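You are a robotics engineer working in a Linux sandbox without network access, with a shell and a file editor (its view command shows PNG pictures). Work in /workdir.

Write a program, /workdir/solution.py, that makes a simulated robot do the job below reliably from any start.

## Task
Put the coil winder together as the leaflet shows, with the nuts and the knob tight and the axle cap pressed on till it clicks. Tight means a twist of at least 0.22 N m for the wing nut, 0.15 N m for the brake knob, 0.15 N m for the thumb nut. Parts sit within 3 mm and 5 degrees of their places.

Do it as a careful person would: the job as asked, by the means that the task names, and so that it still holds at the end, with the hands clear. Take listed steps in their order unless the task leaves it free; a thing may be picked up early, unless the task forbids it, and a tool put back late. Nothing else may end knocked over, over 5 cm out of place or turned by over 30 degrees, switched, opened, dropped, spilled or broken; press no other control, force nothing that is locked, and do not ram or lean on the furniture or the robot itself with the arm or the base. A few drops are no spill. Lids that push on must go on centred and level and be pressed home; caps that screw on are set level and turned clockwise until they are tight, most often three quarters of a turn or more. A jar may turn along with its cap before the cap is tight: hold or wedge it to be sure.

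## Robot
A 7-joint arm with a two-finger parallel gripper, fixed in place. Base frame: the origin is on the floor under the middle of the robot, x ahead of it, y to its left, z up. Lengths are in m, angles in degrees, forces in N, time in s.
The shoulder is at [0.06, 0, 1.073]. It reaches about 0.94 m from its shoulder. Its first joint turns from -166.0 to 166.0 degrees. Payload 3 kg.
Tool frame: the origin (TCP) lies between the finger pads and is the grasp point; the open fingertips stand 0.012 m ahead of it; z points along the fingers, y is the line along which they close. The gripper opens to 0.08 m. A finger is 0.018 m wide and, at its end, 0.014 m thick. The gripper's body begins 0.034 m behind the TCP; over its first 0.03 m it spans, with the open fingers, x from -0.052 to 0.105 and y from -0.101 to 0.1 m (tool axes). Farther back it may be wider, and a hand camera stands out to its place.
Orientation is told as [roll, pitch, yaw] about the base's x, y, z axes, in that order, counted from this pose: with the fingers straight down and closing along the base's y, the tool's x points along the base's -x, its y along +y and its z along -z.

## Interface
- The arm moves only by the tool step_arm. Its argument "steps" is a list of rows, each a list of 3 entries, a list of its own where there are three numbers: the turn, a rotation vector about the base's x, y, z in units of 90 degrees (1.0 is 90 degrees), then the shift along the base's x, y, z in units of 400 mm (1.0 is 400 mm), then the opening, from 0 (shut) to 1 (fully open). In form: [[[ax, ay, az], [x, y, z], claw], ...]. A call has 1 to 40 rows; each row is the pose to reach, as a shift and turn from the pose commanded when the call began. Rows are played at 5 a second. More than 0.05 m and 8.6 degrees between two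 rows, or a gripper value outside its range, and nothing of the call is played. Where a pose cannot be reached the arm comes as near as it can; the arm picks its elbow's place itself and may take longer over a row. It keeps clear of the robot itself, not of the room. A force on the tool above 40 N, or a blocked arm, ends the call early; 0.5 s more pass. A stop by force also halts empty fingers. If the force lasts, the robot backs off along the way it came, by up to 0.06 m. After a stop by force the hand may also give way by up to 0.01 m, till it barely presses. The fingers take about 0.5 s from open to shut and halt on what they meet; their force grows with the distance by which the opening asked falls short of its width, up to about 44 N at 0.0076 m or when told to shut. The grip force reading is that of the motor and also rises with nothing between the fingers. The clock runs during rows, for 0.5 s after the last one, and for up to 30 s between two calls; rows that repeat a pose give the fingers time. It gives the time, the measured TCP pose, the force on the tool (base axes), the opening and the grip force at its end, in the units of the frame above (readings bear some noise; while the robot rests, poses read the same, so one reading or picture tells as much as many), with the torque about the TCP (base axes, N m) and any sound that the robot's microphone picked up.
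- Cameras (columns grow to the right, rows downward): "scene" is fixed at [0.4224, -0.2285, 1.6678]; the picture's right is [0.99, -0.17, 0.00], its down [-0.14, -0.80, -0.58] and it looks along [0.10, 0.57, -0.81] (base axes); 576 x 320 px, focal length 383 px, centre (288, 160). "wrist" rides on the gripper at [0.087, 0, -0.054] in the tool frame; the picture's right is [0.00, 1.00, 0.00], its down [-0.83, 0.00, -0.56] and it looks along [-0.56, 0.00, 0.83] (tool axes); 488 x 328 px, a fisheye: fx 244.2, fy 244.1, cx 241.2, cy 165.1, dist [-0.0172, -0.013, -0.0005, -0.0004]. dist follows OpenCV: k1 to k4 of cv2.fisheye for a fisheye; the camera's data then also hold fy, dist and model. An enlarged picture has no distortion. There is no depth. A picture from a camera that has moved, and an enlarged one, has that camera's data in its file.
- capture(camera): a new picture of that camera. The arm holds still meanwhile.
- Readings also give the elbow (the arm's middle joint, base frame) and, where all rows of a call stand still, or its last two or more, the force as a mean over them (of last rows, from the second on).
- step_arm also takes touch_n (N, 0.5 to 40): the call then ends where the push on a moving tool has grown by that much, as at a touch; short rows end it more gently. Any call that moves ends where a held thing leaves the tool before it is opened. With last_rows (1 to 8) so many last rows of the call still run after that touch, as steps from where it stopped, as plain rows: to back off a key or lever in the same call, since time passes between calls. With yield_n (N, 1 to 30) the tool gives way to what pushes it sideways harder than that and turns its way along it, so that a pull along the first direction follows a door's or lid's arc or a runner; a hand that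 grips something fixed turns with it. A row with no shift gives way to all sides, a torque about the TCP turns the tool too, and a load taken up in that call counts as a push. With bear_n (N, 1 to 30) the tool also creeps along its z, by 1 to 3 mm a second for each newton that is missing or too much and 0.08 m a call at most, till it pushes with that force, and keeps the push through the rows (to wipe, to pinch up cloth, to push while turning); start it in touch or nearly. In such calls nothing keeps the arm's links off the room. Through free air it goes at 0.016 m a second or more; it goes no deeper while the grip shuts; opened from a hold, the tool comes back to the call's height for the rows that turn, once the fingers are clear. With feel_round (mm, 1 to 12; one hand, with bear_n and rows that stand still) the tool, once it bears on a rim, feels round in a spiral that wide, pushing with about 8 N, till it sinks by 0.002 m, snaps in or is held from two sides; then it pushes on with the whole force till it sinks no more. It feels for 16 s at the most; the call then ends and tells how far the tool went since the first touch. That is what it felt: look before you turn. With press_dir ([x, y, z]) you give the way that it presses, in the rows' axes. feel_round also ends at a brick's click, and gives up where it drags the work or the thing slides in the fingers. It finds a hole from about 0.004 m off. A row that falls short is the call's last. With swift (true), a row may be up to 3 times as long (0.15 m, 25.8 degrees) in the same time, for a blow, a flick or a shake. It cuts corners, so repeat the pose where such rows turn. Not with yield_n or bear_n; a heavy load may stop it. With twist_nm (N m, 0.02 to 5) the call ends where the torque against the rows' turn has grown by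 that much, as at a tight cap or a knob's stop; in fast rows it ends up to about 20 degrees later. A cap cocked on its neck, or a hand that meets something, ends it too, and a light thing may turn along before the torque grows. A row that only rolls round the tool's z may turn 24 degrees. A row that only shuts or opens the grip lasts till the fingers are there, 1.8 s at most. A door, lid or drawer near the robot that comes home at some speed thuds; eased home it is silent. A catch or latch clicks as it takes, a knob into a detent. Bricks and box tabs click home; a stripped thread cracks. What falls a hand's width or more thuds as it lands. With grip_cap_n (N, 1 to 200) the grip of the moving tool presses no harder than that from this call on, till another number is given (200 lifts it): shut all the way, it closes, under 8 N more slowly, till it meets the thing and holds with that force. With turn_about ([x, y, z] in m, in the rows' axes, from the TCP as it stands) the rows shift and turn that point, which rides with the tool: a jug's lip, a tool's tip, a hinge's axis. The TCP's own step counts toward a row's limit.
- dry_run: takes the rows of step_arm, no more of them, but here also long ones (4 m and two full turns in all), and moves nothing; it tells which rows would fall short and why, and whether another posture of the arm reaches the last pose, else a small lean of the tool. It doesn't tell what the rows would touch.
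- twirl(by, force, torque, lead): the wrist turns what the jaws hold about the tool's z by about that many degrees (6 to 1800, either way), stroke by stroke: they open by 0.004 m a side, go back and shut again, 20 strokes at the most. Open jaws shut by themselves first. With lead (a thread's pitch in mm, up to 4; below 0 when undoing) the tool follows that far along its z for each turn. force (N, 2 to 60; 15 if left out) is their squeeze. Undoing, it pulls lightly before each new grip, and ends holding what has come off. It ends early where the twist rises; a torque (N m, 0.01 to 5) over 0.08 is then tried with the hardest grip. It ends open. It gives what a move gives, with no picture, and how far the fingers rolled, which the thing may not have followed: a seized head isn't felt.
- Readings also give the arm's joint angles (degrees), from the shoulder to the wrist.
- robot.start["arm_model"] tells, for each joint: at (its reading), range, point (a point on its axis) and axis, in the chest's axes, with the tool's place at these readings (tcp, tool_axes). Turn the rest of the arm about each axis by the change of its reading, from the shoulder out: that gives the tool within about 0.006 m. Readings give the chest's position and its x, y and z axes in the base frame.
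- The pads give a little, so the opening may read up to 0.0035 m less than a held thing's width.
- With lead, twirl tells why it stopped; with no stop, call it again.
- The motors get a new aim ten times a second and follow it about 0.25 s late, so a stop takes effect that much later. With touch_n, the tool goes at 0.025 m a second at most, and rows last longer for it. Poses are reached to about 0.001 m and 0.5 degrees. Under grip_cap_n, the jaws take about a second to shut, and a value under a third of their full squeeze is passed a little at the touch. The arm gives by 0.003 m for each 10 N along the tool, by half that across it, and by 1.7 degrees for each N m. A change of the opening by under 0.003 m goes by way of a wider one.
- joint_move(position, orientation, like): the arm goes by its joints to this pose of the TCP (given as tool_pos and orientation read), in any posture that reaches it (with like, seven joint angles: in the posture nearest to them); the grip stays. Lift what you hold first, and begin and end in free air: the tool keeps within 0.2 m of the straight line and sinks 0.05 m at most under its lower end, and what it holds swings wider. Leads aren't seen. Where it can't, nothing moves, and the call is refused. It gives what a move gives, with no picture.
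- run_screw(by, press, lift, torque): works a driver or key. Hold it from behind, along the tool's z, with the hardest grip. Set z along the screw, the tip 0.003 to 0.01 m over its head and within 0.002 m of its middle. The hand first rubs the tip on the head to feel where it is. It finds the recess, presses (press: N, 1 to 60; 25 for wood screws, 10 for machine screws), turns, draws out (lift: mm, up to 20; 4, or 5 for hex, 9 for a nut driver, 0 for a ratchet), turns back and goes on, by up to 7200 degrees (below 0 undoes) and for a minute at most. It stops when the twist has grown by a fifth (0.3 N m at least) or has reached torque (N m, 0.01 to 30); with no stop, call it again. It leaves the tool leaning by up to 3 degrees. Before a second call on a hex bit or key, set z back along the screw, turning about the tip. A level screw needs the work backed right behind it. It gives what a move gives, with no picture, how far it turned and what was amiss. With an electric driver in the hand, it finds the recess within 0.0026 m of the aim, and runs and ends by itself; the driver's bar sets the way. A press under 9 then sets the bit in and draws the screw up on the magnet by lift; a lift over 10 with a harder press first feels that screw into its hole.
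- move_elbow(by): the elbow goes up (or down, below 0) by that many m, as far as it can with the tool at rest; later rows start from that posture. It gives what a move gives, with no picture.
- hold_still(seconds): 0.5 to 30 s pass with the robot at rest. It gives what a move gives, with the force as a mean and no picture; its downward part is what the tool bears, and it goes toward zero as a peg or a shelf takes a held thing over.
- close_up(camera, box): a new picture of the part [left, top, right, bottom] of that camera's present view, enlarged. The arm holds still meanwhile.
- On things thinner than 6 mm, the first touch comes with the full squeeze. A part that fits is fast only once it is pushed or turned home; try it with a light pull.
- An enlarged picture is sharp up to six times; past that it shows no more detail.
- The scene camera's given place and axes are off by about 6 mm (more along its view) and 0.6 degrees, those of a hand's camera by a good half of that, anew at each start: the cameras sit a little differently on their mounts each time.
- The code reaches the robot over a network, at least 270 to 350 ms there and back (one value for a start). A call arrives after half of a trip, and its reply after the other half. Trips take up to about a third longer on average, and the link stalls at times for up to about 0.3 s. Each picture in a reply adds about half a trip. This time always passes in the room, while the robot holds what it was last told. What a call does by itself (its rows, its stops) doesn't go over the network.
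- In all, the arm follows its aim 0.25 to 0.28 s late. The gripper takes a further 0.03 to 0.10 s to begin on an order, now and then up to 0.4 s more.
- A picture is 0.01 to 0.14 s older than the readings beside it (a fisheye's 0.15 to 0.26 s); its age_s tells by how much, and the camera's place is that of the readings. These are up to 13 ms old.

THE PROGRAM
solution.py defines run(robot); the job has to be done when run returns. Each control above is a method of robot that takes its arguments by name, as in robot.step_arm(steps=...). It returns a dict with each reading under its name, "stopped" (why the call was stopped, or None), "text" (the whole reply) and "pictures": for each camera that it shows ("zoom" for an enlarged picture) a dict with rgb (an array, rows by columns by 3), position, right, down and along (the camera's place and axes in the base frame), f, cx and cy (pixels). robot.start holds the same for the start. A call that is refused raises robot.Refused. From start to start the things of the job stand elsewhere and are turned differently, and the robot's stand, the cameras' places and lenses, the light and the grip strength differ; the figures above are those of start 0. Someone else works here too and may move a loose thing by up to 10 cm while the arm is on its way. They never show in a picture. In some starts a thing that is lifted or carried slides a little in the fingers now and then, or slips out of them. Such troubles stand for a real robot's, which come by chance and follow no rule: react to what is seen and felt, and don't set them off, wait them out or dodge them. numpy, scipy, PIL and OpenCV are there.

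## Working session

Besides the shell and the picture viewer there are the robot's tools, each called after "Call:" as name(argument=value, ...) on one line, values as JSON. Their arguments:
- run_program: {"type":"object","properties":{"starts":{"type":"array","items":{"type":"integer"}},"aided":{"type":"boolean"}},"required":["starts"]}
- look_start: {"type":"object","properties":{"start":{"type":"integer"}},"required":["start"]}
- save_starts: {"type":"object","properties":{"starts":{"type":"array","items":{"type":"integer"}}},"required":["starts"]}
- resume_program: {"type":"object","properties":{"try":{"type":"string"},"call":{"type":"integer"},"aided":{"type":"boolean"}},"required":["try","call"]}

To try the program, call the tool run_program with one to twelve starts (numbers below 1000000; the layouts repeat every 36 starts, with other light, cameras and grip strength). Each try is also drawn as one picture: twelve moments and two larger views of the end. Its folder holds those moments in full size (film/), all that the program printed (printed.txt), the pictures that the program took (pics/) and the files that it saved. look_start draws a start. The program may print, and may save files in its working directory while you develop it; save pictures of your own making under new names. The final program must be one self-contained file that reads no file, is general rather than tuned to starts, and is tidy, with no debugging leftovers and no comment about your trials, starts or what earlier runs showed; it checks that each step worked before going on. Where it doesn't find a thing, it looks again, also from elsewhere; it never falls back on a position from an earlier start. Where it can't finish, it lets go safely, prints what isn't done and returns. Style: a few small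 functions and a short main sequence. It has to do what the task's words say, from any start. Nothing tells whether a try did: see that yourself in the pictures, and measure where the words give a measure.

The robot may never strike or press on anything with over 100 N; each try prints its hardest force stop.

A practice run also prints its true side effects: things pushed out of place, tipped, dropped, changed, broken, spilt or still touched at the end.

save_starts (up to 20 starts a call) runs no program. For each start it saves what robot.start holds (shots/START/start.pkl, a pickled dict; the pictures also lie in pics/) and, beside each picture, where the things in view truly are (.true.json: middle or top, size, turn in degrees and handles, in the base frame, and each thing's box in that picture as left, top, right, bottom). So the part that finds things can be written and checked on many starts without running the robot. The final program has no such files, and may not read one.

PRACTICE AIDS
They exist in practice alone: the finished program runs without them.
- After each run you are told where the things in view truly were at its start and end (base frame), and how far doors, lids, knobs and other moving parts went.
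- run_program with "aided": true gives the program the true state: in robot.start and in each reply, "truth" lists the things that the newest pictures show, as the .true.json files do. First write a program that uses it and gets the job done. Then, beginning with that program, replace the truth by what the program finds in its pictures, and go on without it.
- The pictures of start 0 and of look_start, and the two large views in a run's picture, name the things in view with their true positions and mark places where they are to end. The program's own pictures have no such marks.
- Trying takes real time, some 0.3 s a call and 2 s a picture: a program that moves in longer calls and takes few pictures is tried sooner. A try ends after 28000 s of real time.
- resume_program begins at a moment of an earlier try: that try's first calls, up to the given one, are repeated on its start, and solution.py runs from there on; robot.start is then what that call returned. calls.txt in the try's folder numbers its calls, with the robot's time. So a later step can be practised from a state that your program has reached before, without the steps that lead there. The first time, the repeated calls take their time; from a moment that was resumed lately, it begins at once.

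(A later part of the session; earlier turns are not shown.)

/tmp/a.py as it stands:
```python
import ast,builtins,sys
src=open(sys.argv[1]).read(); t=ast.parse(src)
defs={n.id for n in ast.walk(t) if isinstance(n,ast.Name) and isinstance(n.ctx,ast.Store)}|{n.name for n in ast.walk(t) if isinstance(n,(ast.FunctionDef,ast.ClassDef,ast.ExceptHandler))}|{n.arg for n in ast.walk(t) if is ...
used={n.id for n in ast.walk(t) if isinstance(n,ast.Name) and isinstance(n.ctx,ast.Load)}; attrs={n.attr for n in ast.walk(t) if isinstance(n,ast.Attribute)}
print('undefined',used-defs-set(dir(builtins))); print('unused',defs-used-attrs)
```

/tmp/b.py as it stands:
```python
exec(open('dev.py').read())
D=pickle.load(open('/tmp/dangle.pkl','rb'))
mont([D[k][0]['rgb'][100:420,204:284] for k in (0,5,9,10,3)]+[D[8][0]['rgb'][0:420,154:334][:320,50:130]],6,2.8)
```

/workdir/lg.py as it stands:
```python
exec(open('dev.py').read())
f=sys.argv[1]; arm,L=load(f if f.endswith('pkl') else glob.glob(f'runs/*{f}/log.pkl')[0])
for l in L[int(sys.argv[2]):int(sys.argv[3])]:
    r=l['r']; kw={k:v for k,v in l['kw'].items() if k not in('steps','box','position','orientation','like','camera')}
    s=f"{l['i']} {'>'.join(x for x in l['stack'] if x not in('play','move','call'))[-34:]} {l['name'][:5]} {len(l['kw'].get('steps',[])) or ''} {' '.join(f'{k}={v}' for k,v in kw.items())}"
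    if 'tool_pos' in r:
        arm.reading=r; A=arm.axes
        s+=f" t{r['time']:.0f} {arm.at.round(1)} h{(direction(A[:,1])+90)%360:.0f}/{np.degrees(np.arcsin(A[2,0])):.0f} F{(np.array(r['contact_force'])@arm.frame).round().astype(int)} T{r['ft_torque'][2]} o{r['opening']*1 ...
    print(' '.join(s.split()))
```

```bash
cd /workdir && cat src/b.py
```

```text
@dataclass(frozen=True)
class Drum:
    """An upright cylinder; without a bottom, just a circle on a part's top or underside."""
    radius: float
    top: float
    bottom: float = None
    x: float = 0.0
    y: float = 0.0

    @property
    def tip(self):
        return np.array([self.x, self.y, self.top], float)

    def slant(self, eye):
        return spread(eye - self.tip) / np.linalg.norm(eye - self.tip)

    def arc(self, eye, turns):
        turns = turns + direction(eye - self.tip)
        return np.c_[self.tip + self.radius * toward(turns), toward(turns + 90)]

    def outline(self, eye):
        """Rows of a point and a tangent along the edges that are seen from eye."""
        turns = np.linspace(-180, 180, 4 * int(np.sqrt(self.radius) * 2.5), endpoint=False)
        rim = self.arc(eye, turns)
        if self.bottom is None:
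            return rim if (eye[2] > self.top) == (self.top > 0) else rim[:0]
        near, drop = np.abs(turns) < 90, np.r_[UP * (self.top - self.bottom), 0, 0, 0]
        count = int(2.5 * np.sqrt(drop[2]) * self.slant(eye))
        sides = [np.r_[row[:3], UP] - drop * (i + 0.5) / count for row in self.arc(eye, np.array([-90, 90])) for i in range(count)]
        return np.vstack([rim[near | (eye[2] > self.top)], (rim - drop)[near | (eye[2] < self.bottom)], *sides])


class Groove(Drum):
    """A line around a drum's waist, which counts the more, the more it is seen from the side."""

    def outline(self, eye):
        return self.arc(eye, np.linspace(-65, 65, int(20 * self.slant(eye) ** 2)))


@dataclass(frozen=True)
class Line:
    """Straight edges through the given corners."""
    corners: tuple

    def outline(self, eye):
        corners, rows = np.array(self.corners, float), []
        for start, edge in zip(corners, np.diff(corners, axis=0)):
            length = np.linalg.norm(edge)
            count = int(1.5 * np.sqrt(length))
            rows += [np.r_[start + edge * (i + 0.5) / count, edge / length] for i in range(count)]
        return np.array(rows)


def outline(eye, shapes, at, axes):
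    rows = np.vstack([shape.outline((eye - at) @ axes) for shape in shapes])
    return at + rows[:, :3] @ axes.T, rows[:, 3:] @ axes.T


def match(view, shapes, at, axes, shifts, blur):
    """How well the shapes' edges agree with the picture at each shift, from -1 to 1."""
    points, tangents = outline(view.at, shapes, at, axes)
    along = (view.project(points + 0.1 * tangents) - view.project(points)) @ [1, 1j]
    doubled = np.exp(2j * np.angle(along))
    seen = view.sample(view.edges(blur), points + shifts[:, None])
    return (seen[..., 0] @ doubled.real + seen[..., 1] @ doubled.imag) / len(points)


def locate(view, shapes, at, span, turns=(np.eye(3),)):
    """Score, place and axes of the shapes' best match within span of at, at the same height."""
    pixel = np.linalg.norm(at - view.at) / view.focal
    step = max(pixel, span / 14)
    while True:
        blur = float(np.clip(round(0.7 * step / pixel), 1, 6))
        shifts = grid(0, span, span, step).reshape(-1, 3)
        scores = np.array([match(view, shapes, at, axes, shifts, blur) for axes in turns])
        turn, shift = np.unravel_index(scores.argmax(), scores.shape)
        at = at + shifts[shift]
        if step < 0.5 * pixel:
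            return scores.max(), at, turns[turn]
        span, step = 1.4 * step, step / 3


ROLLER_PINS = [Drum(3, 29.5, 16, x, y) for x, y in ((-30, -10.25), (-15, 10.25), (0, -10.25), (15, 10.25), (30, -10.25))]
COVER_STUDS = [Drum(3, 44, 16, 0, y) for y in (-34, 34)]
BRAKE_STUD = Drum(3, 58.4, 16, -74, 0)
SPOOL_STUD = Drum(4, 81.2, 16, -137, 12)
BUSHING = Drum(11, 36.3, 16, 98, 4)
AXLE = Drum(5, 60, 16, 133, 24)
PIN_TIPS = [Drum(3, 28.5, None, pin.x, pin.y) for pin in ROLLER_PINS]
STUD_SHOULDERS = [Drum(5.5, 28.5, 16, stud.x, stud.y) for stud in COVER_STUDS]
LANDMARKS = [*PIN_TIPS, replace(BUSHING, radius=4.2, bottom=None), replace(AXLE, top=59.2, bottom=None)]


@dataclass(frozen=True, eq=False)
class Kind:
    """A sort of part. Its origin is the middle of its foot."""
    name: str
    colour: str
    body: Drum
    marks: tuple
    period: int = 0
    count: int = 1
    stands_at: float = 0.0

    @property
    def shapes(self):
        return self.marks if self is COVER else (self.body, *self.marks)

    @property
    def extent(self):
        return {COVER: 50, WING_NUT: 21, MANDREL: 28}.get(self, self.body.radius)

    @property
    def middle(self):
        return UP * (self.body.top + self.body.bottom) / 2


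@dataclass(eq=False)
class Part:
    kind: Kind
    at: np.ndarray
    axes: np.ndarray
    score: float = 0.0
    evidence: float = 0.0

    @property
    def face(self):
        return self.at + self.axes @ self.kind.body.tip

    @property
    def middle(self):
        return self.at + self.axes @ self.kind.middle

    @property
    def lean(self):
        return direction([self.axes[2, 2], spread(self.axes[:, 2])])

    @property
    def upright(self):
        return self.lean < 7

    @property
    def floor(self):
        return min(self.at[2], self.seen_from(self.at - 1000 * UP)[:, 2].min())

    def seen_from(self, eye):
        return outline(eye, (self.kind.body, *self.kind.marks), self.at, self.axes)[0]

    def overturned(self):
        return replace(self, at=2 * self.middle - self.at, axes=self.axes * [-1, 1, -1])

    def rim(self):
        return self.face + 0.8 * self.kind.body.radius * toward(np.arange(0.0, 360, 15)) @ self.axes.T


def ring(radius, z, y=0.0):
    return Drum(radius, z, None, 0, y)


def bore(radius, z, y=0.0):
    return ring(radius, z, y), ring(radius, 0, y)


COVER_EDGE = ((26, 43), (26, 20), (29.5, 20), (29.5, -20), (26, -20), (26, -43), (-26, -43))
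COVER_MARKS = (*(Line([(s * x, s * y, 8) for x, y in COVER_EDGE]) for s in (-1, 1)), ring(3.5, 8, -34), ring(3.5, 8, 34))
WINGS = tuple(Line([(11.5 * s, y, 18), (17 * s, y, 20), (21 * s, y, 15)]) for s in (-1, 1) for y in (-2, 2))
ROLLER = Kind("grooved roller", "grey", Drum(11, 11.5, 0.4), (*bore(3.25, 12), Groove(9.8, 6)), count=5)
COVER = Kind("roller cover", "yellow", Drum(29.5, 8, 0), COVER_MARKS, 180)
THUMB_NUT = Kind("thumb nut", "yellow", Drum(11, 8.2, 0), (*bore(3.3, 9), ring(10.2, 9)), count=2)
FELT = Kind("felt pad", "red", Drum(14, 7.6, 0), bore(3.3, 8), count=2)
SPRING = Kind("steel spring", "grey", Drum(6, 19.3, 0.7), (*bore(4.5, 19.3), Drum(6, 19.3, 10)))
KNOB = Kind("brake knob", "grey", Drum(13.8, 11.3, 0), bore(3.3, 12))
CORK = Kind("cork disc", "tan", Drum(23.9, 7.6, 0), bore(4.45, 8))
SPOOL = Kind("wire spool", "white", Drum(29, 50, 0), bore(4.45, 50))
WING_NUT = Kind("wing nut", "grey", Drum(9, 10.5, 0), (*bore(4.25, 11.1), *WINGS, *WINGS), 180)
WHEEL = Kind("hand wheel", "blue", Drum(29, 13.3, 0), (*bore(5.25, 16), ring(25.2, 15.5), Drum(4.9, 42.5, 16, 20)), 360)
CAP = Kind("axle cap", "white", Drum(9, 12.1, 0), (Groove(9, 7), ring(5.2, 0)))
MANDREL = Kind("winding mandrel", "yellow", Drum(10.35, 33.3, 18.5), (Drum(3.27, 123.6, 34),) * 2, stands_at=8)
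KINDS = (ROLLER, COVER, THUMB_NUT, FELT, SPRING, KNOB, CORK, SPOOL, WING_NUT, WHEEL, CAP, MANDREL)


def tones(view):
    """Warmth, coolness and lightness of each pixel."""
    red, green, blue = np.moveaxis(np.log(cv2.GaussianBlur(view.rgb.astype(np.float32), (0, 0), 0.8) + 10), 2, 0)
    return np.dstack([red - green, blue - green, green])


def table_tone(view):
    seen = view.sample(tones(view), grid(np.array([0.0, -130, 0]), 250, 60, 5))
    return np.median(seen[seen[..., 2] > 0], 0)


def colours(view):
    """Masks of the kit's colours, judged against the wood of the table."""
    seen = tones(view)
    wood = np.vstack([seen[spread(seen - view.wood) < 0.09], view.wood])
    warm, cool, light = np.moveaxis(seen - np.median(wood, 0), 2, 0)
    grey = (cool - warm > 0.27) & (warm > -0.42) & (cool < 0.45)
    pale_gold = (warm + cool < -0.09) & (warm > -0.45) & (cool < 0.1) & (light > 0.2)
    masks = dict(grey=grey, white=grey & (light > 0.4), red=warm > 0.25, blue=cool > 0.45,
                 yellow=(cool < -0.32) | pale_gold & (warm + cool < -0.33), tan=pale_gold & (cool > -0.32))
    masks["kit"] = np.any(list(masks.values()), 0)
    masks["wood"] = (np.hypot(warm, cool) < 0.16) & (np.abs(light) < 0.8) & ~masks["tan"]
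    return {name: mask.astype(np.float32) for name, mask in masks.items()}


def spots(view, mask, kind, middle, span):
    """Places around middle where the mask has a patch as large as the kind's top."""
    step, radius = 2, kind.body.radius
    places = grid(at_height(middle, kind.stands_at), span + radius, span + radius, step)
    distance = spread(grid(0, radius + 10, radius + 10, step))
    inside, around = distance < radius, (distance > radius + 4) & (distance < radius + 10)
    kernel = (inside / inside.sum() - 0.8 * around / around.sum()).astype(np.float32)
    fit = cv2.filter2D(view.sample(mask, places + kind.body.tip), -1, kernel)
    fit = cv2.GaussianBlur(fit, (0, 0), radius / 4 / step)
    peaks = (fit > 0.16) & (fit == cv2.dilate(fit, inside.astype(np.uint8)))
    return places[peaks][np.argsort(-fit[peaks])]


def fit_part(view, kind, at, span, axes=np.eye(3)):
    """A part of that kind, moved by up to span and turned on the spot to where it best matches the picture."""
    for half, step, within in ((kind.period / 2, 5, span), (min(kind.period, 5), 0.5, 1)):
        turns = [spin("z", yaw) @ axes for yaw in np.arange(-half, half + 0.1, step)]
        score, at, axes = locate(view, kind.shapes, at, within, turns)
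    return Part(kind, at, axes, score, (score - 0.25) * len(outline(view.at, kind.shapes, at, axes)[0]) ** 0.65)


def detect(view, middle, span, hidden):
    """The parts that the picture shows around middle."""
    masks, guesses, parts = colours(view), [], []
    for kind in KINDS:
        places = [at for at in spots(view, masks[kind.colour], kind, middle, span) if not hidden(view, at)]
        guesses += [fit_part(view, kind, at, {COVER: 20, MANDREL: 12}.get(kind, 7)) for at in places[:25]]
    for guess in sorted(guesses, key=lambda part: -part.evidence):
        pixel = np.linalg.norm(guess.face - view.at) / view.focal
        apart = [np.linalg.norm(view.project(guess.face) - view.project(part.face)) * pixel
                 > 0.8 * (guess.kind.body.radius + part.kind.body.radius) for part in parts]
        if guess.score > 0.25 and all(apart):
            parts.append(guess)
    return parts


def blobs(mask, places):
    """The middles of the mask's patches that are large enough to be a part, largest first."""
    _, labels, stats, _ = cv2.connectedComponentsWithStats((cv2.blur(mask, (5, 5)) > 0.5).astype(np.uint8))
    return [places[labels == label].mean(0) for label in np.argsort(-stats[:, -1]) if label and 12 < stats[label, -1] < 2500]


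def patchiness(view, kind, places):
    """How much the picture shows an unexplained patch of the kind's size at each of the places."""
    size = kind.body.radius * view.focal / view.at[2]
    inner, outer = (cv2.GaussianBlur(view.unexplained, (0, 0), share * size) for share in (0.5, 1.5))
    return view.sample(inner - 0.6 * outer, places)


def cover(view, part, shifts):
    """How well the part's silhouette covers an unexplained patch at each shift, from -1 to 1."""
    points, middle = outline(view.at, part.kind.shapes, part.at, part.axes)[0], part.middle
    hull = points[cv2.convexHull(view.project(points).astype(np.float32), returnPoints=False)[:, 0]] - middle
    hull = np.vstack([hull, (hull + np.roll(hull, 1, 0)) / 2])
    beyond = hull * (1 + 2.5 / np.linalg.norm(hull, axis=1, keepdims=True))
    core, rim, outside = (view.sample(view.unexplained, middle + ring + shifts[:, None]).mean(1) for ring in (0.55 * hull, 0.87 * hull, beyond))
    return (core + rim) / 2 - outside


def attitudes(kind, leans):
    """Axes of the part as it may lean by these angles."""
    return [spin("ZYZ", (way, lean, yaw - way * (lean == 0))) for lean in leans
            for way in np.linspace(0, 360, 1 + int((120 if kind is MANDREL else 20.5) * toward(lean)[1]), endpoint=False)
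            for yaw in range(0, kind.period or 1, 22 if lean else 10)]


def ranked_fits(views, kind, middles, turns, slack):
    """For each of the turns, the part at the one of the middles where all the pictures show it best."""
    fits, blur, middle = [], max(round(slack * views[0].focal / views[0].at[2]), 1), np.median(middles, 0)
    for axes in turns:
        part = Part(kind, middle - axes @ kind.middle, axes)
        scores = np.array([match(view, kind.shapes, part.at, axes, middles - middle, blur) + 0.4 * cover(view, part, middles - middle)
                           for view in views])
        scores = (2 * scores.mean(0) + scores.min(0)) / 3
        fits.append(Part(kind, middles[scores.argmax()] - axes @ kind.middle, axes, scores.max()))
    return sorted(fits, key=lambda part: -part.score)


def polish(views, part, resting):
    """Improves the part's match by small shifts and turns; a resting one keeps its height and lean."""
    def lattice(*reaches):
        return np.array(list(product(*(range(-reach, reach + 1) for reach in reaches))))

    shifts, turns = (lattice(8, 8, 0), lattice(0, 0, 1)) if resting else (lattice(2, 2, 2), lattice(1, 1, 1))
    lever = {MANDREL: 1, COVER: 2.5}.get(part.kind, 4)
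    for step in (1.5, 1.5, 1.5, 0.8, 0.8, 0.4, 0.4):
        axes = [spin("xyz", lever * step * turn) @ part.axes for turn in turns]
        part = ranked_fits(views, part.kind, part.middle + step * shifts, axes, 0.3 + 0.6 * step)[0]
    return part


def fit_resting(views, kind, places, lean=0):
    """The best match of a part that stands or lies on one of the places."""
    middles = places + (kind.body.radius * UP if lean % 180 else kind.middle)
    guesses = ranked_fits(views, kind, middles, attitudes(kind, [lean]), 1.7)[:4]
    return max((polish(views, guess, True) for guess in guesses), key=lambda part: part.score)


def fit_leaning(views, kind, middles):
    """The best matches of a part that leans anyhow, with its middle near one of those given."""
    leans = range(10, {COVER: 50, WING_NUT: 180, WHEEL: 180, CAP: 180, MANDREL: 110}.get(kind, 90), 15)
    for guess in ranked_fits(views, kind, middles, attitudes(kind, leans), 1.7)[:8]:
        part = polish(views, guess, False)
        yield part if kind.period else replace(part, axes=spin("ZY", (direction(part.axes[:, 2]), part.lean)))


def fit_swung(view):
    """The mandrel as it may have swung and slid between the pads, from a view in the tool's frame."""
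    part, shapes = Part(MANDREL, 121 * UP, FINGERS_DOWN), (*MANDREL.shapes, MANDREL.body, ring(2.65, 124))
    for span, swing, step, pivot in ((18, 140, 2, 112), (4, 5, 0.8, 26), (1.5, 1.5, 0.3, 26)):
        shifts = np.vstack([np.vstack(grid(y * UP, span, span, step))[:, [0, 2, 1]] for y in (-0.3, 0, 0.3)])
        fits = []
        for axes in spin("y", np.arange(-swing, swing + 0.1, step)[:, None]) @ part.axes:
            at = part.at + pivot * (part.axes - axes)[:, 2]
            scores = match(view, shapes, at, axes, shifts, max(1, round(1.5 * step)))
            fits.append(Part(MANDREL, at + shifts[scores.argmax()], axes, scores.max()))
        part = max(fits, key=lambda fit: fit.score)
    return part


def best_rectangle(mask, places, size, yaws):
    """Fill, middle and yaw of the rectangle that best fits the mask, which is sampled at the places."""
    step, best = places[0, 1, 0] - places[0, 0, 0], (-np.inf, None, None)
    for yaw in yaws:
        beyond = (np.abs(grid(0, 260, 260, step) @ spin("z", yaw))[..., :2] - np.array(size) / 2).max(2)
        kernel = ((beyond < 0) * 1.5 - (beyond < 25) * 0.5) / (beyond < 0).sum()
        fill = cv2.filter2D(mask, -1, kernel.astype(np.float32), borderType=cv2.BORDER_REPLICATE)
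        if fill.max() > best[0]:
            best = (fill.max(), at_height(places.reshape(-1, 3)[fill.argmax()], 0), yaw)
    return best


def find_plate(arm, view):
    """Lays the work frame on the green plate, if the picture shows it."""
    places = grid(at_height(arm.shoulder, PLATE_TOP), 900, 900, 4)
    red, green, blue = np.moveaxis(view.sample(cv2.blur(view.rgb, (3, 3)), places).astype(np.float32), 2, 0)
    mask = ((green > 1.12 * red + 3) & (green > 0.95 * blue)).astype(np.float32)
    mask -= (np.minimum(red, blue) > 140) | (blue > 1.3 * green)
    fill, middle, yaw = best_rectangle(mask, places, PLATE_SIZE, range(0, 180, 2))
    if fill < 0.6:
        return False
    if toward(yaw + 90) @ (middle - arm.shoulder) < 0:
        yaw -= 180
    arm.move_frame(middle - spin("z", yaw) @ PLATE_MIDDLE, yaw)
    return True


def search_plate(arm):
    """Finds the plate roughly and brings the hand's camera over it."""
    found = find_plate(arm, arm.scene()) or find_plate(arm, arm.look())
    for bearing in (0, 45, 90, -45, -90):
        spot = np.zeros(3) if found else arm.to_work(at_height(600 * toward(bearing), TABLE_HEIGHT))
        arm.play(arm.path(arm.aim, arm.outlook(spot)))
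        above, found = found, find_plate(arm, arm.look())
        if above and found:
            return
    raise Trouble("the winder's plate is not in sight")


def shown(view, marks):
    half = len(view.rgb) / 2
    return [mark for mark in marks if np.abs(view.project(mark.tip) - half).max() < half - 25]


def sight_pins(view, span):
    """Pairs of a pin's tip and the pixel that shows it, found roughly by the pattern of their shine."""
    if len(shown(view, PIN_TIPS)) < len(PIN_TIPS):
        return []
    tips, red = np.array([pin.tip for pin in PIN_TIPS]), view.rgb[..., 0].astype(np.float32)
    blur = 2 * view.focal / np.linalg.norm(view.at - tips[2])
    shine = cv2.GaussianBlur(red, (0, 0), blur) - cv2.GaussianBlur(red, (0, 0), 2 * blur)
    places = np.vstack([tips @ spin("z", yaw) + grid(0, span, span, 1).reshape(-1, 1, 3) for yaw in range(-5, 6)])
    return list(zip(tips, view.project(places[view.sample(shine, places).min(1).argmax()])))


def sight_landmarks(view, span):
    """Pairs of a point of the plate and the pixel that shows it."""
    fits = [(mark, *locate(view, [mark], np.zeros(3), span)) for mark in shown(view, LANDMARKS)]
    return [(mark.tip, view.project(at + mark.tip)) for mark, score, at, _ in fits if score > 0.33]


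def calibrate(arm):
    """Fits the camera's mount and the plate's place to pictures of its pins from several sides."""
    shots = [(arm.look(28 * UP, 150).picture, arm.at, arm.axes)]
    for x, z, side in ((0, 150, 90), (-110, 150, 180), (110, 115, 180), (0, 115, 270), (110, 115, 350), (-110, 150, 350)):
        at = np.array([x, -5.0, z])
        arm.move(Pose(at, arm.bearing(at) + side))
        for point in [28 * UP] + [(BUSHING.tip + AXLE.tip) / 2] * (x > 0):
            shots.append((arm.look(point, 125).picture, arm.at, arm.axes))

    def views(fit):
        turn, mount = spin("z", fit[8]), CAMERA_AXES @ spin("xyz", fit[3:6])
        return [View(picture, (at + axes @ (CAMERA_AT + fit[:3]) - [*fit[6:8], 0]) @ turn, turn.T @ axes @ mount)
                for picture, at, axes in shots]

    def errors(fit, sightings):
        return np.concatenate([(view.project(point) - pixel) * np.linalg.norm(point - view.at) / view.focal
                               for view, seen in zip(views(fit), sightings) for point, pixel in seen] + [0.1 * fit[3:6]])

    fit = np.zeros(9)
    for sight, span in ((sight_pins, 25), (sight_landmarks, 2.5), (sight_landmarks, 1.5)):
        sightings = [sight(view, span) for view in views(fit)]
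        result = least_squares(errors, fit, loss="soft_l1", f_scale=0.3, args=(sightings,))
        fit = result.x
    note("cal", len(result.fun), *np.percentile(np.abs(result.fun), [50, 100]))  #DEV
    if (np.abs(result.fun) < 0.6).sum() < 62:
        raise Trouble("the winder's pins cannot be made out")
    arm.mount_at, arm.mount_axes = CAMERA_AT + fit[:3], CAMERA_AXES @ spin("xyz", fit[3:6])
    arm.move_frame(np.array([*fit[6:8], 0]), fit[8])


@dataclass
class Leaflet:
    """The leaning card; at is the middle of the line on which it stands."""
    at: np.ndarray
    axes: np.ndarray
    HALF_WIDTH, HEIGHT, DEPTH, LEAN = 210.0, 270.0, 140.0, 0.44

    def distance(self, points):
        x, y, z = np.moveaxis((points - self.at) @ self.axes, -1, 0)
        return np.max([np.abs(x) - self.HALF_WIDTH, 0.9 * (self.LEAN * z - y), y - self.DEPTH, z - self.HEIGHT], 0)

    def hides(self, view, point):
        return self.distance(np.linspace(point, view.at, 80)).min() < 0


def find_leaflet(view):
    places = grid(np.array([0.0, 170, 0]), 450, 140, 3)
    paper = view.sample(1 - colours(view)["wood"], places)
    paper[(np.abs(places[..., 0]) < 210) & (places[..., 1] < 82)] = 0
    fill, middle, yaw = best_rectangle(paper, places, (2 * Leaflet.HALF_WIDTH + 10, 60), range(-20, 21))
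    side, up = Leaflet.HALF_WIDTH, 130
    rim = Line([(-side, Leaflet.LEAN * up, up), (-side, 0, 1), (0, 0, 1), (side, 0, 1), (side, Leaflet.LEAN * up, up)])
    _, at, axes = locate(view, [rim], middle - 30 * toward(yaw + 90), 8, [spin("z", yaw + d / 2) for d in range(-3, 4)])
    return Leaflet(at, axes)
```

```bash
cd /workdir && cat src/a.py src/c.py
```

```text
"""Puts the coil winder together.

Lengths are in mm and angles in degrees. Once the winder's plate is found, places are given in
its frame: the origin lies on the table between the cover studs, x runs along the plate toward
the hand wheel, y points away from the robot and z up.
"""
from contextlib import suppress
from dataclasses import dataclass, replace
from functools import cached_property
from itertools import chain, islice, product

import cv2
import numpy as np
from scipy.optimize import least_squares
from scipy.spatial.transform import Rotation

UP = np.array([0.0, 0.0, 1.0])
SHOULDER = np.array([60.0, 0.0, 1073.0])
TABLE_HEIGHT = 740.0
FINGERTIP = 12.4
FINGERS_DOWN = np.diag([-1.0, 1.0, -1.0])
ROLL_RANGE = 150
CAMERA_AT = np.array([87.0, 0.0, -54.0])
CAMERA_AXES = np.array([[0, 1, 0], [-0.8269, 0, -0.5623], [-0.5623, 0, 0.8269]]).T
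PLATE_TOP = 16.0
PLATE_MIDDLE = np.array([-1.0, 4.0, 0.0])
PLATE_SIZE = (354.0, 120.0)


class Trouble(Exception):
    """A step has not worked."""


class Missing(Exception):
    """Something that the job needs cannot be found."""


def spin(axis, degrees):
    return Rotation.from_euler(axis, degrees, degrees=True).as_matrix()


def toward(degrees):
    """Level unit vectors that point in the given directions."""
    angle = np.radians(degrees)
    return np.stack([np.cos(angle), np.sin(angle), 0 * angle], -1)


def direction(vector):
    return np.degrees(np.arctan2(vector[1], vector[0]))


def spread(vector):
    return np.hypot(vector[..., 0], vector[..., 1])


def at_height(point, z):
    return np.array([point[0], point[1], z], float)


def grid(middle, half_x, half_y, step):
    x, y = np.meshgrid(*(step * np.arange(-(half // step), half // step + 1) for half in (half_x, half_y)))
    return middle + np.dstack([x, y, 0 * x])


@dataclass(eq=False)
class Pose:
    """A pose of the tool: the camera's side of the hand faces heading, tilt raises that side and bank rocks it."""
    at: np.ndarray
    heading: float
    tilt: float = 0.0
    bank: float = 0.0

    @cached_property
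    def axes(self):
        return spin("ZYX", (self.heading, -self.tilt, 180 + self.bank))

    def raised(self, by):
        return replace(self, at=self.at + by * UP)

    def level(self, z):
        return replace(self, at=at_height(self.at, z))


class View:
    """A picture with the place and the axes of its camera, and the hue that the table has in it."""

    def __init__(self, picture, at, axes, wood=None):
        self.picture, self.rgb, self.wood = picture, picture["rgb"], wood
        self.focal, self.centre = picture["f"], np.array([picture["cx"], picture["cy"]]) - 0.5
        self.fisheye = picture["dist"] if picture.get("model") == "fisheye" else None
        self.at, self.axes = at, axes
        self.fields, self.unexplained = {}, None

    def project(self, points):
        ray = (points - self.at) @ self.axes
        if self.fisheye is None:
            scale = 1 / np.maximum(ray[..., 2], 1e-3)
        else:
            angle = np.minimum(np.arctan2(spread(ray), ray[..., 2]), 1.5)
            scale = angle * np.polyval([*self.fisheye[::-1], 1], angle ** 2) / (spread(ray) + 1e-9)
        return ray[..., :2] * scale[..., None] * self.focal + self.centre

    def sample(self, image, points):
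        """The image's values at a two-dimensional array of points; zero outside the picture."""
        return cv2.remap(image, self.project(points).astype(np.float32), None, cv2.INTER_LINEAR)

    def edges(self, blur):
        """Edges as vectors of twice their angle, each near unit length at its crest."""
        if blur not in self.fields:
            image = cv2.GaussianBlur(np.log(self.rgb.astype(np.float32) + 25), (0, 0), blur)
            gx, gy = (cv2.Scharr(image, -1, *order) * blur / 32 for order in ((1, 0), (0, 1)))
            near = cv2.getStructuringElement(cv2.MORPH_ELLIPSE, (2 * int(2 * blur + 0.5) + 1,) * 2)
            strength = cv2.dilate((gx * gx + gy * gy).sum(2), near) + 0.05 ** 2
            self.fields[blur] = np.dstack([(gy * gy - gx * gx).sum(2), -2 * (gx * gy).sum(2)]) / strength[..., None]
        return self.fields[blur]


class Arm:
    """The robot, addressed in the work frame."""

    def __init__(self, robot):
        self.robot = robot
        self.lens = robot.capture(camera="wrist")["pictures"]["wrist"]
        self.origin, self.frame = TABLE_HEIGHT * UP, np.eye(3)
        self.mount_at, self.mount_axes = CAMERA_AT, CAMERA_AXES
        self.reading = robot.hold_still(seconds=0.5)
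        self.aim_at, self.aim_axes, self.aim_opening = self.at, self.axes, 80.0
        self.adrift = True
        self.held = self.wood = None

    @property
    def at(self):
        return self.to_work(1000 * np.array(self.reading["tool_pos"]))

    @property
    def axes(self):
        return self.frame.T @ spin("xyz", self.reading["orientation"]) @ FINGERS_DOWN

    @property
    def aim(self):
        heading, dip, bank = Rotation.from_matrix(self.aim_axes * [1, -1, -1]).as_euler("ZYX", degrees=True)
        return Pose(self.aim_at, heading, -dip, bank)

    @property
    def opening(self):
        return 1000 * self.reading["opening"]

    @property
    def shoulder(self):
        return self.to_work(SHOULDER)

    def to_work(self, point):
        return (point - self.origin) @ self.frame

    def move_frame(self, origin, yaw):
        """Takes the given place and turn as the new work frame."""
        turn = spin("z", yaw)
        self.aim_at, self.aim_axes = (self.aim_at - origin) @ turn, turn.T @ self.aim_axes
        self.origin, self.frame = self.origin + self.frame @ origin, self.frame @ turn

    def bearing(self, point):
        return direction(point - self.shoulder)

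    def roll(self, pose):
        """How far the wrist is rolled from the middle of its range."""
        return (pose.heading - self.bearing(pose.at) - 45) % 360 - 180

    def reaches(self, pose, leeway=0):
        along = pose.axes[:, 2]
        wrist = pose.at - 207 * along - self.shoulder
        stretch = np.hypot(np.linalg.norm(wrist - along * (wrist @ along)) - 88, wrist @ along)
        return 205 - leeway < stretch < 712 + leeway / 2 and abs(self.roll(pose)) <= ROLL_RANGE + leeway

    def drawn_in(self, pose):
        """The pose brought to the strip in front of the plate's middle, where the hand can turn freely."""
        at = np.clip(pose.at, [-np.inf, -100, 0], [np.inf, -10, np.inf])
        return replace(pose, at=at - max(spread(at - self.shoulder) - 620, 0) * toward(self.bearing(at)))

    def path(self, start, end, pace=40.0):
        """Poses along a straight line, with the wrist rolling within its range."""
        swing = (self.bearing(end.at) - self.bearing(start.at) + 180) % 360 - 180
        angles = np.array([start.heading, start.tilt, start.bank])
        turn = np.array([self.roll(end) - self.roll(start) + swing, end.tilt - start.tilt, end.bank - start.bank])
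        count = int(max(np.linalg.norm(end.at - start.at) / pace, np.linalg.norm(turn) / 7.5)) + 1
        return [Pose(start.at + share * (end.at - start.at), *(angles + share * turn)) for share in np.arange(1, count + 1) / count]

    def routes(self, goal, z):
        """The stops of two ways to the goal at a height: straight, and by the strip in front of the plate."""
        start = self.aim
        return [[stop.level(z) for stop in (start, *detour, goal)] for detour in ([], [self.drawn_in(start), self.drawn_in(goal)])]

    def rows(self, poses):
        """The poses as turns and shifts from the present aim; the turns go on smoothly past half a turn."""
        rows, last = [], np.zeros(3)
        for pose in poses:
            turn = self.frame @ Rotation.from_matrix(pose.axes @ self.aim_axes.T).as_rotvec(degrees=True)
            last = turn if np.linalg.norm(turn - last) < 180 else turn * (1 - 360 / np.linalg.norm(turn))
            rows.append([list(last / 90), list(self.frame @ (pose.at - self.aim_at) / 400), min(1.0, self.aim_opening / 80)])
        return rows

    def can_follow(self, stops):
        poses = [pose for leg in zip([self.aim, *stops], stops) for pose in self.path(*leg)[::-5][::-1]]
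        return "would fall short" not in self.robot.dry_run(steps=self.rows(poses))["text"]

    def play(self, poses, **options):
        """Goes through the poses, one a row; tells whether it came to their end."""
        for first in range(0, len(poses), 40):
            batch, start = poses[first:first + 40], self.aim_at
            self.reading = self.robot.step_arm(steps=self.rows(batch), **options)
            self.aim_at, self.aim_axes = batch[-1].at, batch[-1].axes
            reason = self.reading["stopped"] or ""
            dropped = "left the tool" in reason or self.held and self.opening < 2
            if "row's line" in reason and not dropped:
                line = self.aim_at - start
                self.aim_at, self.adrift = start + line * ((self.at - start) @ line) / max(line @ line, 1e-9), True
                return False
            if reason or dropped or "out of reach" in self.reading["text"] or "bear_n" in options:
                self.aim_at, self.aim_axes, self.adrift = self.at, self.axes, True
                if dropped:
                    raise Trouble("it slipped out of the fingers")
                return False
        return True

    def move(self, pose, pace=40.0):
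        if not self.play(self.path(self.aim, pose, pace)):
            raise Trouble(f"the arm did not get through: {self.reading['stopped'] or 'out of reach'}")

    def feel(self, pose, pace, force=5):
        """Moves till the pose is reached or something is touched; gives the way that is left."""
        self.play(self.path(self.aim, pose, pace) + [pose], touch_n=force)
        return np.linalg.norm(self.aim_at - pose.at)

    def fingers(self, opening, force=200):
        self.aim_opening = opening
        self.play([self.aim] * 2, grip_cap_n=force)

    def swing(self, pose, like):
        """Goes to the pose by the joints, in the posture nearest to the given one."""
        position = (self.origin + self.frame @ pose.at) / 1000
        turn = Rotation.from_matrix(self.frame @ pose.axes @ FINGERS_DOWN).as_euler("xyz", degrees=True)
        with suppress(self.robot.Refused):
            self.reading = self.robot.joint_move(position=list(position), orientation=list(turn), like=list(like))
            self.aim_at, self.aim_axes, self.adrift = pose.at, pose.axes, False

    def anchor(self):
        """Sets the robot's own aim anew after a stop, and swings a strayed elbow back upright."""
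        stray = self.reading["joint angles"][2]
        for back in [stray / 4] * 3 if abs(stray) > 60 else [0] * self.adrift:
            self.swing(self.aim, self.reading["joint angles"] + back * np.array([1.0, 0, -1, 0, 0, 0, 0]))

    def unwind(self, stray=60):
        """Takes an arm that has wound itself up into an easy posture, high over the table."""
        if np.any(np.abs(self.reading["joint angles"][2:5:2]) > (stray, 90)):
            easy = self.outlook(np.zeros(3))
            self.play(self.path(self.aim, self.aim.level(easy.at[2]), 20))
            if self.at[2] > 220:
                self.swing(easy, [direction(self.frame @ (easy.at - self.shoulder)), 0, 0, 120, 0, 60, -45 - self.roll(easy)])

    def settle(self):
        self.reading = self.robot.hold_still(seconds=0.5)

    def view(self, picture):
        return View(picture, self.at + self.axes @ self.mount_at, self.axes @ self.mount_axes, self.wood)

    def look(self, point=None, width=None):
        """A picture from the resting hand: the whole view, or about width across around the point."""
        self.settle()
        if point is None:
            return self.view(self.robot.capture(camera="wrist")["pictures"]["wrist"])
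        whole = self.view(self.lens)
        size = np.array(whole.rgb.shape[1::-1])
        half = np.clip(whole.focal * np.arctan(width / 2 / np.linalg.norm(point - whole.at)), 36, 150)
        middle = np.clip(whole.project(point), half, size - half)
        box = [int(round(edge)) for edge in (*(middle - half), *(middle + half))]
        return self.view(self.robot.close_up(camera="wrist", box=box)["pictures"]["zoom"])

    def scene(self):
        picture = self.robot.capture(camera="scene")["pictures"]["scene"]
        axes = np.array([picture["right"], picture["down"], picture["along"]]).T
        return View(picture, self.to_work(1000 * np.array(picture["position"])), self.frame.T @ axes)

    def outlook(self, point, aside=0):
        """The pose from which the camera looks outward and down at the point, shifted aside if asked."""
        outward, distance, height = self.bearing(point), spread(point - self.shoulder), 380
        stand = np.clip(distance - (60 if aside else 150), 300, 640)
        tilt = np.clip(22 - np.degrees(np.arctan2(distance - stand, height)), -20, 30)
        eye = self.shoulder + stand * toward(outward + np.degrees(aside / stand))
        pose = Pose(at_height(eye, height), outward + 180, tilt)
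        return replace(pose, at=pose.at - pose.axes @ CAMERA_AT)


def hand_balls(opening):
    """Rows of x, y, z and radius of balls that fill the hand, in the tool's frame."""
    gap = opening / 2
    fingers = [(x, s * (gap + y), FINGERTIP - 2, 2) for s in (-1, 1) for x in (-7, -2.3, 2.3, 7) for y in (2, 7, 12)]
    fingers += [(x, s * (gap + r), z, r) for s in (-1, 1) for x, z, r in ((-2, 2, 8), (2, 2, 8), (0, -8, 11), (0, -24, 14))]
    body = [(x, y, -44, 10) for x in (-11, 11) for y in np.linspace(-93, 93, 17)] + [(0, 0, -44, 10)]
    body += [(0, y, -76, 30) for y in np.linspace(-78, 78, 7)]
    body += [(x, y, z, 9) for x in (-32, -45) for y in (-12, 0, 12) for z in (-53, -75)]
    camera = [(94, 0, -68, 23), (100, -9, -53, 8), (100, 9, -53, 8), (108, 0, -85, 18), (55, 0, -88, 13)]
    wrist = [(0, 0, -140, 55), (0, 0, -190, 60), (0, 0, -250, 60)]
    return np.array(fingers + body + camera + wrist)


def summit(part):
    """The highest point of the part's body, or the middle of its top."""
    part = part.overturned() if part.lean > 90 else part
    uphill = UP - part.axes[:, 2] * part.axes[2, 2]
    return part.face + (0 if part.upright else part.kind.body.radius * uphill / np.linalg.norm(uphill))


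def blocks_of(part):
    """Rows of x, y, yaw, half length, half width, rounding and top of blocks that enclose the part."""
    yaw = direction(part.axes[:, 0])
    if not part.upright:
        axis, radius = part.axes[:, 2], part.kind.body.radius
        return [(*part.middle[:2], direction(axis), spread(part.face - part.middle) + radius * abs(axis[2]), radius, 0, summit(part)[2])]
    own = {COVER: [(0, 29.5, 43, 0, 8)], WING_NUT: [(0, 0, 0, 9, 11), (0, 19, 0, 2, 20)],
           WHEEL: [(0, 0, 0, 29, 16), (20, 0, 0, 5, 44)], MANDREL: [(0, 0, 0, 28, 33), (0, 0, 0, 3.5, 124)]}
    return [(*(part.at + x * toward(yaw))[:2], yaw, length, width, rounding, part.at[2] + top) for x, length, width, rounding, top
            in own.get(part.kind, [(0, 0, 0, part.kind.body.radius, part.kind.body.top + 0.5)])]


PLATE_BLOCKS = [(*PLATE_MIDDLE[:2], 0, PLATE_SIZE[0] / 2, PLATE_SIZE[1] / 2, 0, PLATE_TOP), (*PLATE_MIDDLE[:2], 0, 202, 13, 0, 8)]
TILES = [np.array([x, y, 0.0]) for row, y in enumerate((-170, 10, 190)) for x in (-460, -230, 0, 230, 460)[::(-1) ** row]]
SURE = 0.36
TABLE_FRONT = -275
STEEL_POSTS = [*ROLLER_PINS, *COVER_STUDS, *STUD_SHOULDERS, BRAKE_STUD, SPOOL_STUD, AXLE]
POSTS = [*STEEL_POSTS, BUSHING, replace(AXLE, radius=13, top=36)]


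def block_distance(points, blocks):
    x, y, yaw, length, width, rounding, top = np.array(blocks, np.float32).T
    flat = (points[..., :1] - x + 1j * (points[..., 1:2] - y)) * np.exp(-1j * np.radians(yaw))
    beyond = np.abs(flat.real) - length, np.abs(flat.imag) - width
    side = np.hypot(*np.maximum(beyond, 0)) + np.minimum(np.maximum(*beyond), 0) - rounding
    return np.maximum(side, points[..., 2:] - top).min(-1)


def ground(places, blocks):
    """The places, each brought to the top of the block that lies under it, or to the table."""
    tops = [block[6] * (block_distance(places * [1, 1, 0], [block]) < 0) for block in blocks]
    return places * [1, 1, 0] + np.max(tops, 0)[..., None] * UP


class Bench:
    """What is known to stand on the table, and the ways around it."""

    def __init__(self, arm, leaflet):
        self.arm, self.leaflet = arm, leaflet
        self.loose, self.fitted, self.guesses = [], [], []
        self.backdrops, self.mandrel_stands, self.used_spots = [], [], []

    def solids(self):
        return PLATE_BLOCKS + [block for part in self.loose + self.fitted for block in blocks_of(part)]

    def excess(self, kind):
        return sum(part.kind is kind for part in self.loose + self.fitted) - kind.count

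    def lacking(self):
        """The kinds of which not all parts are accounted for."""
        return [kind for kind in KINDS if self.excess(kind) < 0]

    def blocks(self, wary=False):
        """With wary, tall loose things count as if they might have been moved."""
        moved = [(*block[:5], block[5] + 100, block[6]) for part in self.loose for block in blocks_of(part) if wary and block[6] > 40]
        posts = [(post.x, post.y, 0, 0, 0, post.radius, post.top) for post in POSTS]
        stands = [(*at[:2], 0, 0, 0, 28, 26) for at in self.mandrel_stands]
        return self.solids() + moved + posts + stands + [(*self.arm.shoulder[:2], 0, 0, 0, 110, 600)]

    def clearance(self, poses, balls, wary=False):
        """How far the balls stay from everything at each of the poses."""
        blocks, gaps = self.blocks(wary), []
        for pose in poses:
            points = pose.at + balls[:, :3] @ pose.axes.T
            table = np.where(balls[:, 2] < -20, points[:, 2], np.inf)
            gaps.append((np.min([block_distance(points, blocks), self.leaflet.distance(points) - 4, table], 0) - balls[:, 3]).min())
        return np.array(gaps)

    def ways(self, goal, balls):
        """Routes to the goal that take the balls past everything, the lowest first."""
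        arm = self.arm
        low, high = sorted((arm.aim_at[2], goal.at[2]))
        for z in [*np.arange(high, 420, 8), *np.arange(low, high, 8)[::-1]]:
            for stops in arm.routes(goal, z):
                poses = [pose for leg in zip(stops, stops[1:]) for pose in arm.path(*leg, pace=12)]
                if all(arm.reaches(pose, leeway=5) for pose in poses):
                    gaps = self.clearance(poses, balls, wary=True)
                    if gaps.min() > np.clip(min(gaps[0], gaps[-1]) - 1, 1 if z >= high else 8, 8):
                        yield stops

    def travel(self, goal):
        """Goes across to the goal at a height where it passes everything."""
        arm = self.arm
        balls = hand_balls(max(arm.opening, arm.aim_opening))
        if arm.held:
            balls = np.vstack([balls, arm.held.balls()])
        stops = next((stops for stops in islice(self.ways(goal, balls), 12) if arm.can_follow(stops + [goal])), None)
        stops = stops or next(self.ways(goal, balls), None)
        if not stops:
            raise Trouble("there is no free way")
        z = stops[0].at[2]
        if abs(z - arm.aim_at[2]) > 1:
            arm.move(stops[0], 25)
        arm.anchor()
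        for stop in stops[1:] + [goal] * bool(z < goal.at[2]):
            arm.move(stop)
        if z > goal.at[2] + 1:
            self.descend(goal, balls)

    def descend(self, goal, balls):
        """Goes down briskly as far as nothing can be in the way, and from there by feel."""
        levels = [goal.level(z) for z in np.arange(goal.at[2], self.arm.aim_at[2], 10)]
        free = [pose for pose, gap in zip(levels, self.clearance(levels, balls, wary=True)) if gap > 5]
        if free:
            self.arm.move(free[0], 30)
        if self.arm.aim_at[2] > goal.at[2] + 1 and self.arm.feel(goal, 5) > 2:
            raise Trouble("something is in the way")

    def hidden(self, view, point):
        return point[1] < TABLE_FRONT or self.leaflet.hides(view, point) or block_distance(at_height(point, -20), PLATE_BLOCKS) < 3

    def forget(self, part):
        self.loose = [other for other in self.loose if other is not part]

    def glance(self, place, width, aside=0):
        self.arm.unwind()
        self.travel(self.arm.outlook(at_height(place, 0), aside))
        view = self.arm.look(place, width)
        view.unexplained = self.unexplained(view)
        return view

    def unexplained(self, view):
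        """A mask of what is neither table, plate nor a known part."""
        mask = colours(view)["kit"]
        known = [(part.seen_from(view.at), 2) for part in self.loose + self.fitted]
        for points, margin in known + [(post.outline(view.at)[:, :3], 0.7) for post in STEEL_POSTS]:
            pixels = view.project(points[:, None] + margin * toward(np.arange(0.0, 360, 60))).reshape(-1, 2)
            cv2.fillConvexPoly(mask, cv2.convexHull(pixels.clip(-1e4, 1e4).astype(np.int32)), 0)
        return mask

    def ease(self, places):
        """How easily a part can be taken at each of the places on the table; zero at best."""
        blocks, reach = self.blocks(), spread(places - self.arm.shoulder)
        wants = [block_distance(places - 200 * UP, blocks) - 70, 740 - reach, reach - 380,
                 0.5 * (block_distance(places, [block for block in blocks if block[6] > 100]) - 125),
                 0.5 * (self.leaflet.distance(places + 60 * UP) - 130)]
        return np.minimum(wants, 0).sum(0)

    def free_spots(self):
        """Roomy places on the table by the plate, well within reach; those used before count for less."""
        places = grid(np.array([0.0, -70, 0]), 340, 130, 10).reshape(-1, 3)
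        merit = self.ease(places) - 0.02 * spread(places - self.arm.at)
        for _ in range(5):
            self.used_spots.append(places[np.argmax(merit - 12 * sum(spread(places - spot) < 60 for spot in self.used_spots))])
            yield self.used_spots[-1]


def survey(bench):
    """Looks over the table, notes the parts, and keeps what else the pictures show as a backdrop."""
    views = [bench.glance(tile, 310) for tile in TILES]
    parts = [part for tile, view in zip(TILES, views) for part in detect(view, tile, 220, bench.hidden)]
    for part in sorted(parts, key=lambda part: (part.score < SURE, -part.evidence)):
        if block_distance(at_height(part.at, 0), bench.solids()) > 0.5 * part.kind.body.radius:
            if part.score >= SURE:
                bench.loose.append(part)
            elif part.kind in bench.lacking():
                discover(bench, part.at, 0.6)
    recount(bench)
    for tile, view in zip(TILES, views):
        bench.backdrops.append((tile, view, cv2.dilate(bench.unexplained(view), None, iterations=3)))


def recount(bench):
    """Where a part is lacking, takes a closer look at all those of which there seem to be too many."""
    doubtful = [part for part in bench.loose if bench.lacking() and bench.excess(part.kind) > 0]
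    bench.loose = [part for part in bench.loose if part not in doubtful]
    for part in doubtful:
        if not (bench.lacking() and discover(bench, part.at, 0.6)):
            bench.loose.append(part)


def suspects(bench):
    """Places where a lacking part may lie, each with the score that it takes to believe in it.

    What is new since the survey comes first, then the tops of the fitted parts, then anything unexplained.
    """
    backdrops = sorted(bench.backdrops, key=lambda backdrop: spread(backdrop[0] - bench.arm.at))
    for aside in (0, -150, 150):
        for tile, before, clutter in backdrops:
            view, places = bench.glance(tile, 310, aside), grid(tile, 180, 180, 2)
            wood = colours(view)["wood"]
            bench.loose = [part for part in bench.loose if view.sample(wood, part.rim()[None]).mean() < 0.8 or not part.upright]
            fresh = view.sample(view.unexplained, places) * (1 if aside else before.sample(1 - clutter, places))
            yield from ((place, 0.6 if aside else SURE) for place in blobs(fresh, places)
                        if place[1] > TABLE_FRONT and not bench.leaflet.hides(view, place))
        yield from ((part.face, 0.42) for part in bench.fitted[::-1])


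def propped(bench, part):
    """Tells whether there is anything that could keep the part leaning."""
    floors = ground(part.middle + grid(0, 1, 1, 0.1) * (part.kind.extent + 2), bench.blocks())
    by_itself = part.kind is WING_NUT or part.kind is WHEEL and part.lean > 90
    return by_itself or np.ptp(floors[..., 2]) > 0 or bench.leaflet.distance(part.middle) < part.kind.extent


def examine(bench, place):
    """The lacking part that best matches what is seen around the place from three sides."""
    views = [bench.glance(place, 190, aside) for aside in (0, -150, 150)]
    floor, fits = ground(grid(place, 54, 54, 3), bench.solids()), []
    space = np.vstack([floor + z * UP for z in range(5, 76, 3)])
    posts = [at_height(post.tip, z) for post in POSTS for z in np.arange(ground(post.tip, bench.solids())[2], post.top, 1)]
    for kind in bench.lacking():
        fits.append(fit_resting(views, kind, np.vstack([*floor + kind.stands_at * UP, *posts])))
        if fits[-1].score < 0.8:
            leans = {MANDREL: [94], COVER: []}.get(kind, [90])
            fits += [fit_resting(views, kind, np.vstack(floor), lean) for lean in leans]
            patches = np.min([patchiness(view, kind, space) for view in views], 0) * (bench.leaflet.distance(space) > 4)
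            leaning = fit_leaning(views, kind, np.vstack(space)[np.argsort(-patches, None)[:1000]])
            fits += [replace(part, score=part.score - 0.06) for part in leaning if propped(bench, part)]
    fits = [replace(part, score=0) if min(block_distance(part.middle, bench.solids()), bench.leaflet.distance(part.middle)) < 2 else part
            for part in fits]
    best = max(fits, key=lambda part: part.score)
    note("stray", best.kind.name, best.score, best.at, best.lean, place, *[f"{p.lean:.0f}:{p.score:.2f}" for p in sorted(fits, key=lambda p: -p.score) if abs(p.lean - best.lean) > 10][:2], at=best.at, axes=best.axes, kind=best.kind)  #DEV
    return best


def discover(bench, place, least):
    """Notes the lacking part that lies around the place, if one scores enough; tells whether one did."""
    try:
        part = examine(bench, place)
    except Trouble:
        return False
    (bench.loose if part.score > least else bench.guesses).insert(0, part)
    return part.score > least


def search(bench, kinds):
    """Looks till all parts of these kinds are accounted for, or nowhere is left to look."""
    places, tried = suspects(bench), []
    while set(kinds) & set(bench.lacking()) and (suspect := next(places, None)):
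        if all(spread(suspect[0] - other) > 25 for other in tried) and not discover(bench, *suspect):
            tried.append(suspect[0])


def find(bench, kind):
    """A loose part of that kind; if a whole search shows none clearly, the likeliest match is tried."""
    bench.guesses.clear()
    search(bench, [kind])
    if kind in bench.lacking():
        likely = [guess for guess in bench.guesses if guess.kind is kind and guess.score > 0.32]
        bench.loose += sorted(likely, key=lambda guess: guess.score)[-1:]
    for part in bench.loose:
        if part.kind is kind:
            return part
    raise Missing(f"no {kind.name} is to be seen")
```

```bash
cd /workdir && cat dev.py | head -80; cat notes.py; cat fs.py; ls runs | tail -15; ls runs/037_start314 | head; ls runs/037_start314/pics | tail -20
```

```text
import pickle,glob,time,sys,os
for _f in sorted(glob.glob('src/[a-e].py')): exec(compile(open(_f).read(),_f,'exec'))
np.set_printoptions(suppress=True,linewidth=200,precision=2)
class Stub: pass
def load(f):
    L=pickle.load(open(f,'rb')); last=None
    for i,l in enumerate(L):
        if 'tool_pos' in l['r']: last=l['r']
        l['reading']=last; l['i']=i
        for p in (l['r'].get('pictures') or {}).values():
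            p['rgb']=np.ascontiguousarray(cv2.imdecode(np.frombuffer(p['rgb'],np.uint8),1)[...,::-1]); l['pic']=p
    r=Stub(); r.capture=lambda camera:L[0]['r']; r.hold_still=lambda seconds:L[0]['r']; arm=Arm(r)
    if 'frame' in L[0]: arm.origin,arm.frame=L[0]['frame']
    if 'mount' in L[0]: arm.mount_at,arm.mount_axes=L[0]['mount']
    O=[l for l in L if l['name']=='capture' and l['stack'][-2:]==['explore','look']]
    arm.wood=table_tone(V(arm,O[0])) if O else np.array([.3,-.24,4.5])
    return arm,L
def V(arm,l):
    arm.reading=l['reading']; return arm.view(l['pic'])
def mont(ims,cols,scale=1,out='v/a.png'):
    ims=[cv2.resize(i,None,fx=scale,fy=scale,interpolation=cv2.INTER_AREA) for i in ims]
    h=max(i.shape[0] for i in ims);w=max(i.shape[1] for i in ims); M=np.zeros((h*-(-len(ims)//cols),w*cols,3),np.uint8)
    for k,i in enumerate(ims): M[k//cols*h:k//cols*h+i.shape[0],k%cols*w:k%cols*w+i.shape[1]]=i if i.ndim==3 else i[...,None]
    cv2.imwrite(out,M[...,::-1])
def dots(im,uv,c=(0,255,255),r=1):
    for u in uv.reshape(-1,2):
        if abs(u).max()<1e4: cv2.circle(im,tuple(int(round(x*16)) for x in u),int(r*16),c,-1,cv2.LINE_AA,4)
    return im
def label(im,t,at=(4,16),s=.55,c=(255,255,0)):
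    cv2.putText(im,t,tuple(int(a) for a in at),0,s,(0,0,0),3,cv2.LINE_AA);cv2.putText(im,t,tuple(int(a) for a in at),0,s,c,1,cv2.LINE_AA); return im
class Replay:
    class Refused(Exception): pass
    def __init__(s,L): s.L=L; s.i=0; s.start=L[0]['r']; s.log=[{}]
    def __getattr__(s,name):
        def call(**kw):
            s.i+=1
            if s.i>=len(s.L) or s.L[s.i]['name']!=name: raise EOFError((s.i,name))
            return s.L[s.i]['r']
        return call
def note(*a,**kw): print(*[x if isinstance(x,str) or x is None else np.round(x,2) for x in a])
import pickle,sys,glob,re
pat=sys.argv[2] if len(sys.argv)>2 else '.'
for f in sorted(glob.glob(f'runs/{sys.argv[1]}/log.pkl')):
    print('==',f.split('/')[1],end=' ')
    for i,l in enumerate(pickle.load(open(f,'rb'))):
        for t,kw in l.get('notes',[]):
            if re.search(pat,t):
                for w in ('grooved ','steel ','brake ',' disc','wire ','hand ','axle ','winding ',' pad'): t=t.replace(w,'')
                print(('\n%d '%i if t.startswith(('hover','TROUBLE')) else '| ')+t,end=' ')
    print()
import pickle,glob,sys,os
for f in sorted(glob.glob(f'runs/{sys.argv[1]}/log.pkl')):
    L=pickle.load(open(f,'rb'))
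    for i,l in enumerate(L):
        s=l['r'].get('stopped') or ''
        if s and ('40 N' in s or 'blocked' in s or ('force' in s and not {'touch_n','twist_nm','feel_round'}&set(l['kw']))):
            print(f,i,s[:150],flush=True); os.system(f'python3 lg.py {f} {i-3} {i+2} | grep -v dry_r')
036_start239
036_start241
036_start29
037_start239
037_start29
037_start303
037_start305
037_start306
037_start308
037_start309
037_start310
037_start311
037_start312
037_start314
037_start315
calls.txt
film
film.png
log.pkl
pics
printed.txt
solution.py
886_zoom.json
886_zoom.png
894_zoom.json
894_zoom.png
902_zoom.json
902_zoom.png
909_zoom.json
909_zoom.png
914_zoom.json
914_zoom.png
922_zoom.json
922_zoom.png
931_zoom.json
931_zoom.png
938_zoom.json
938_zoom.png
943_zoom.json
943_zoom.png
951_zoom.json
951_zoom.png
```

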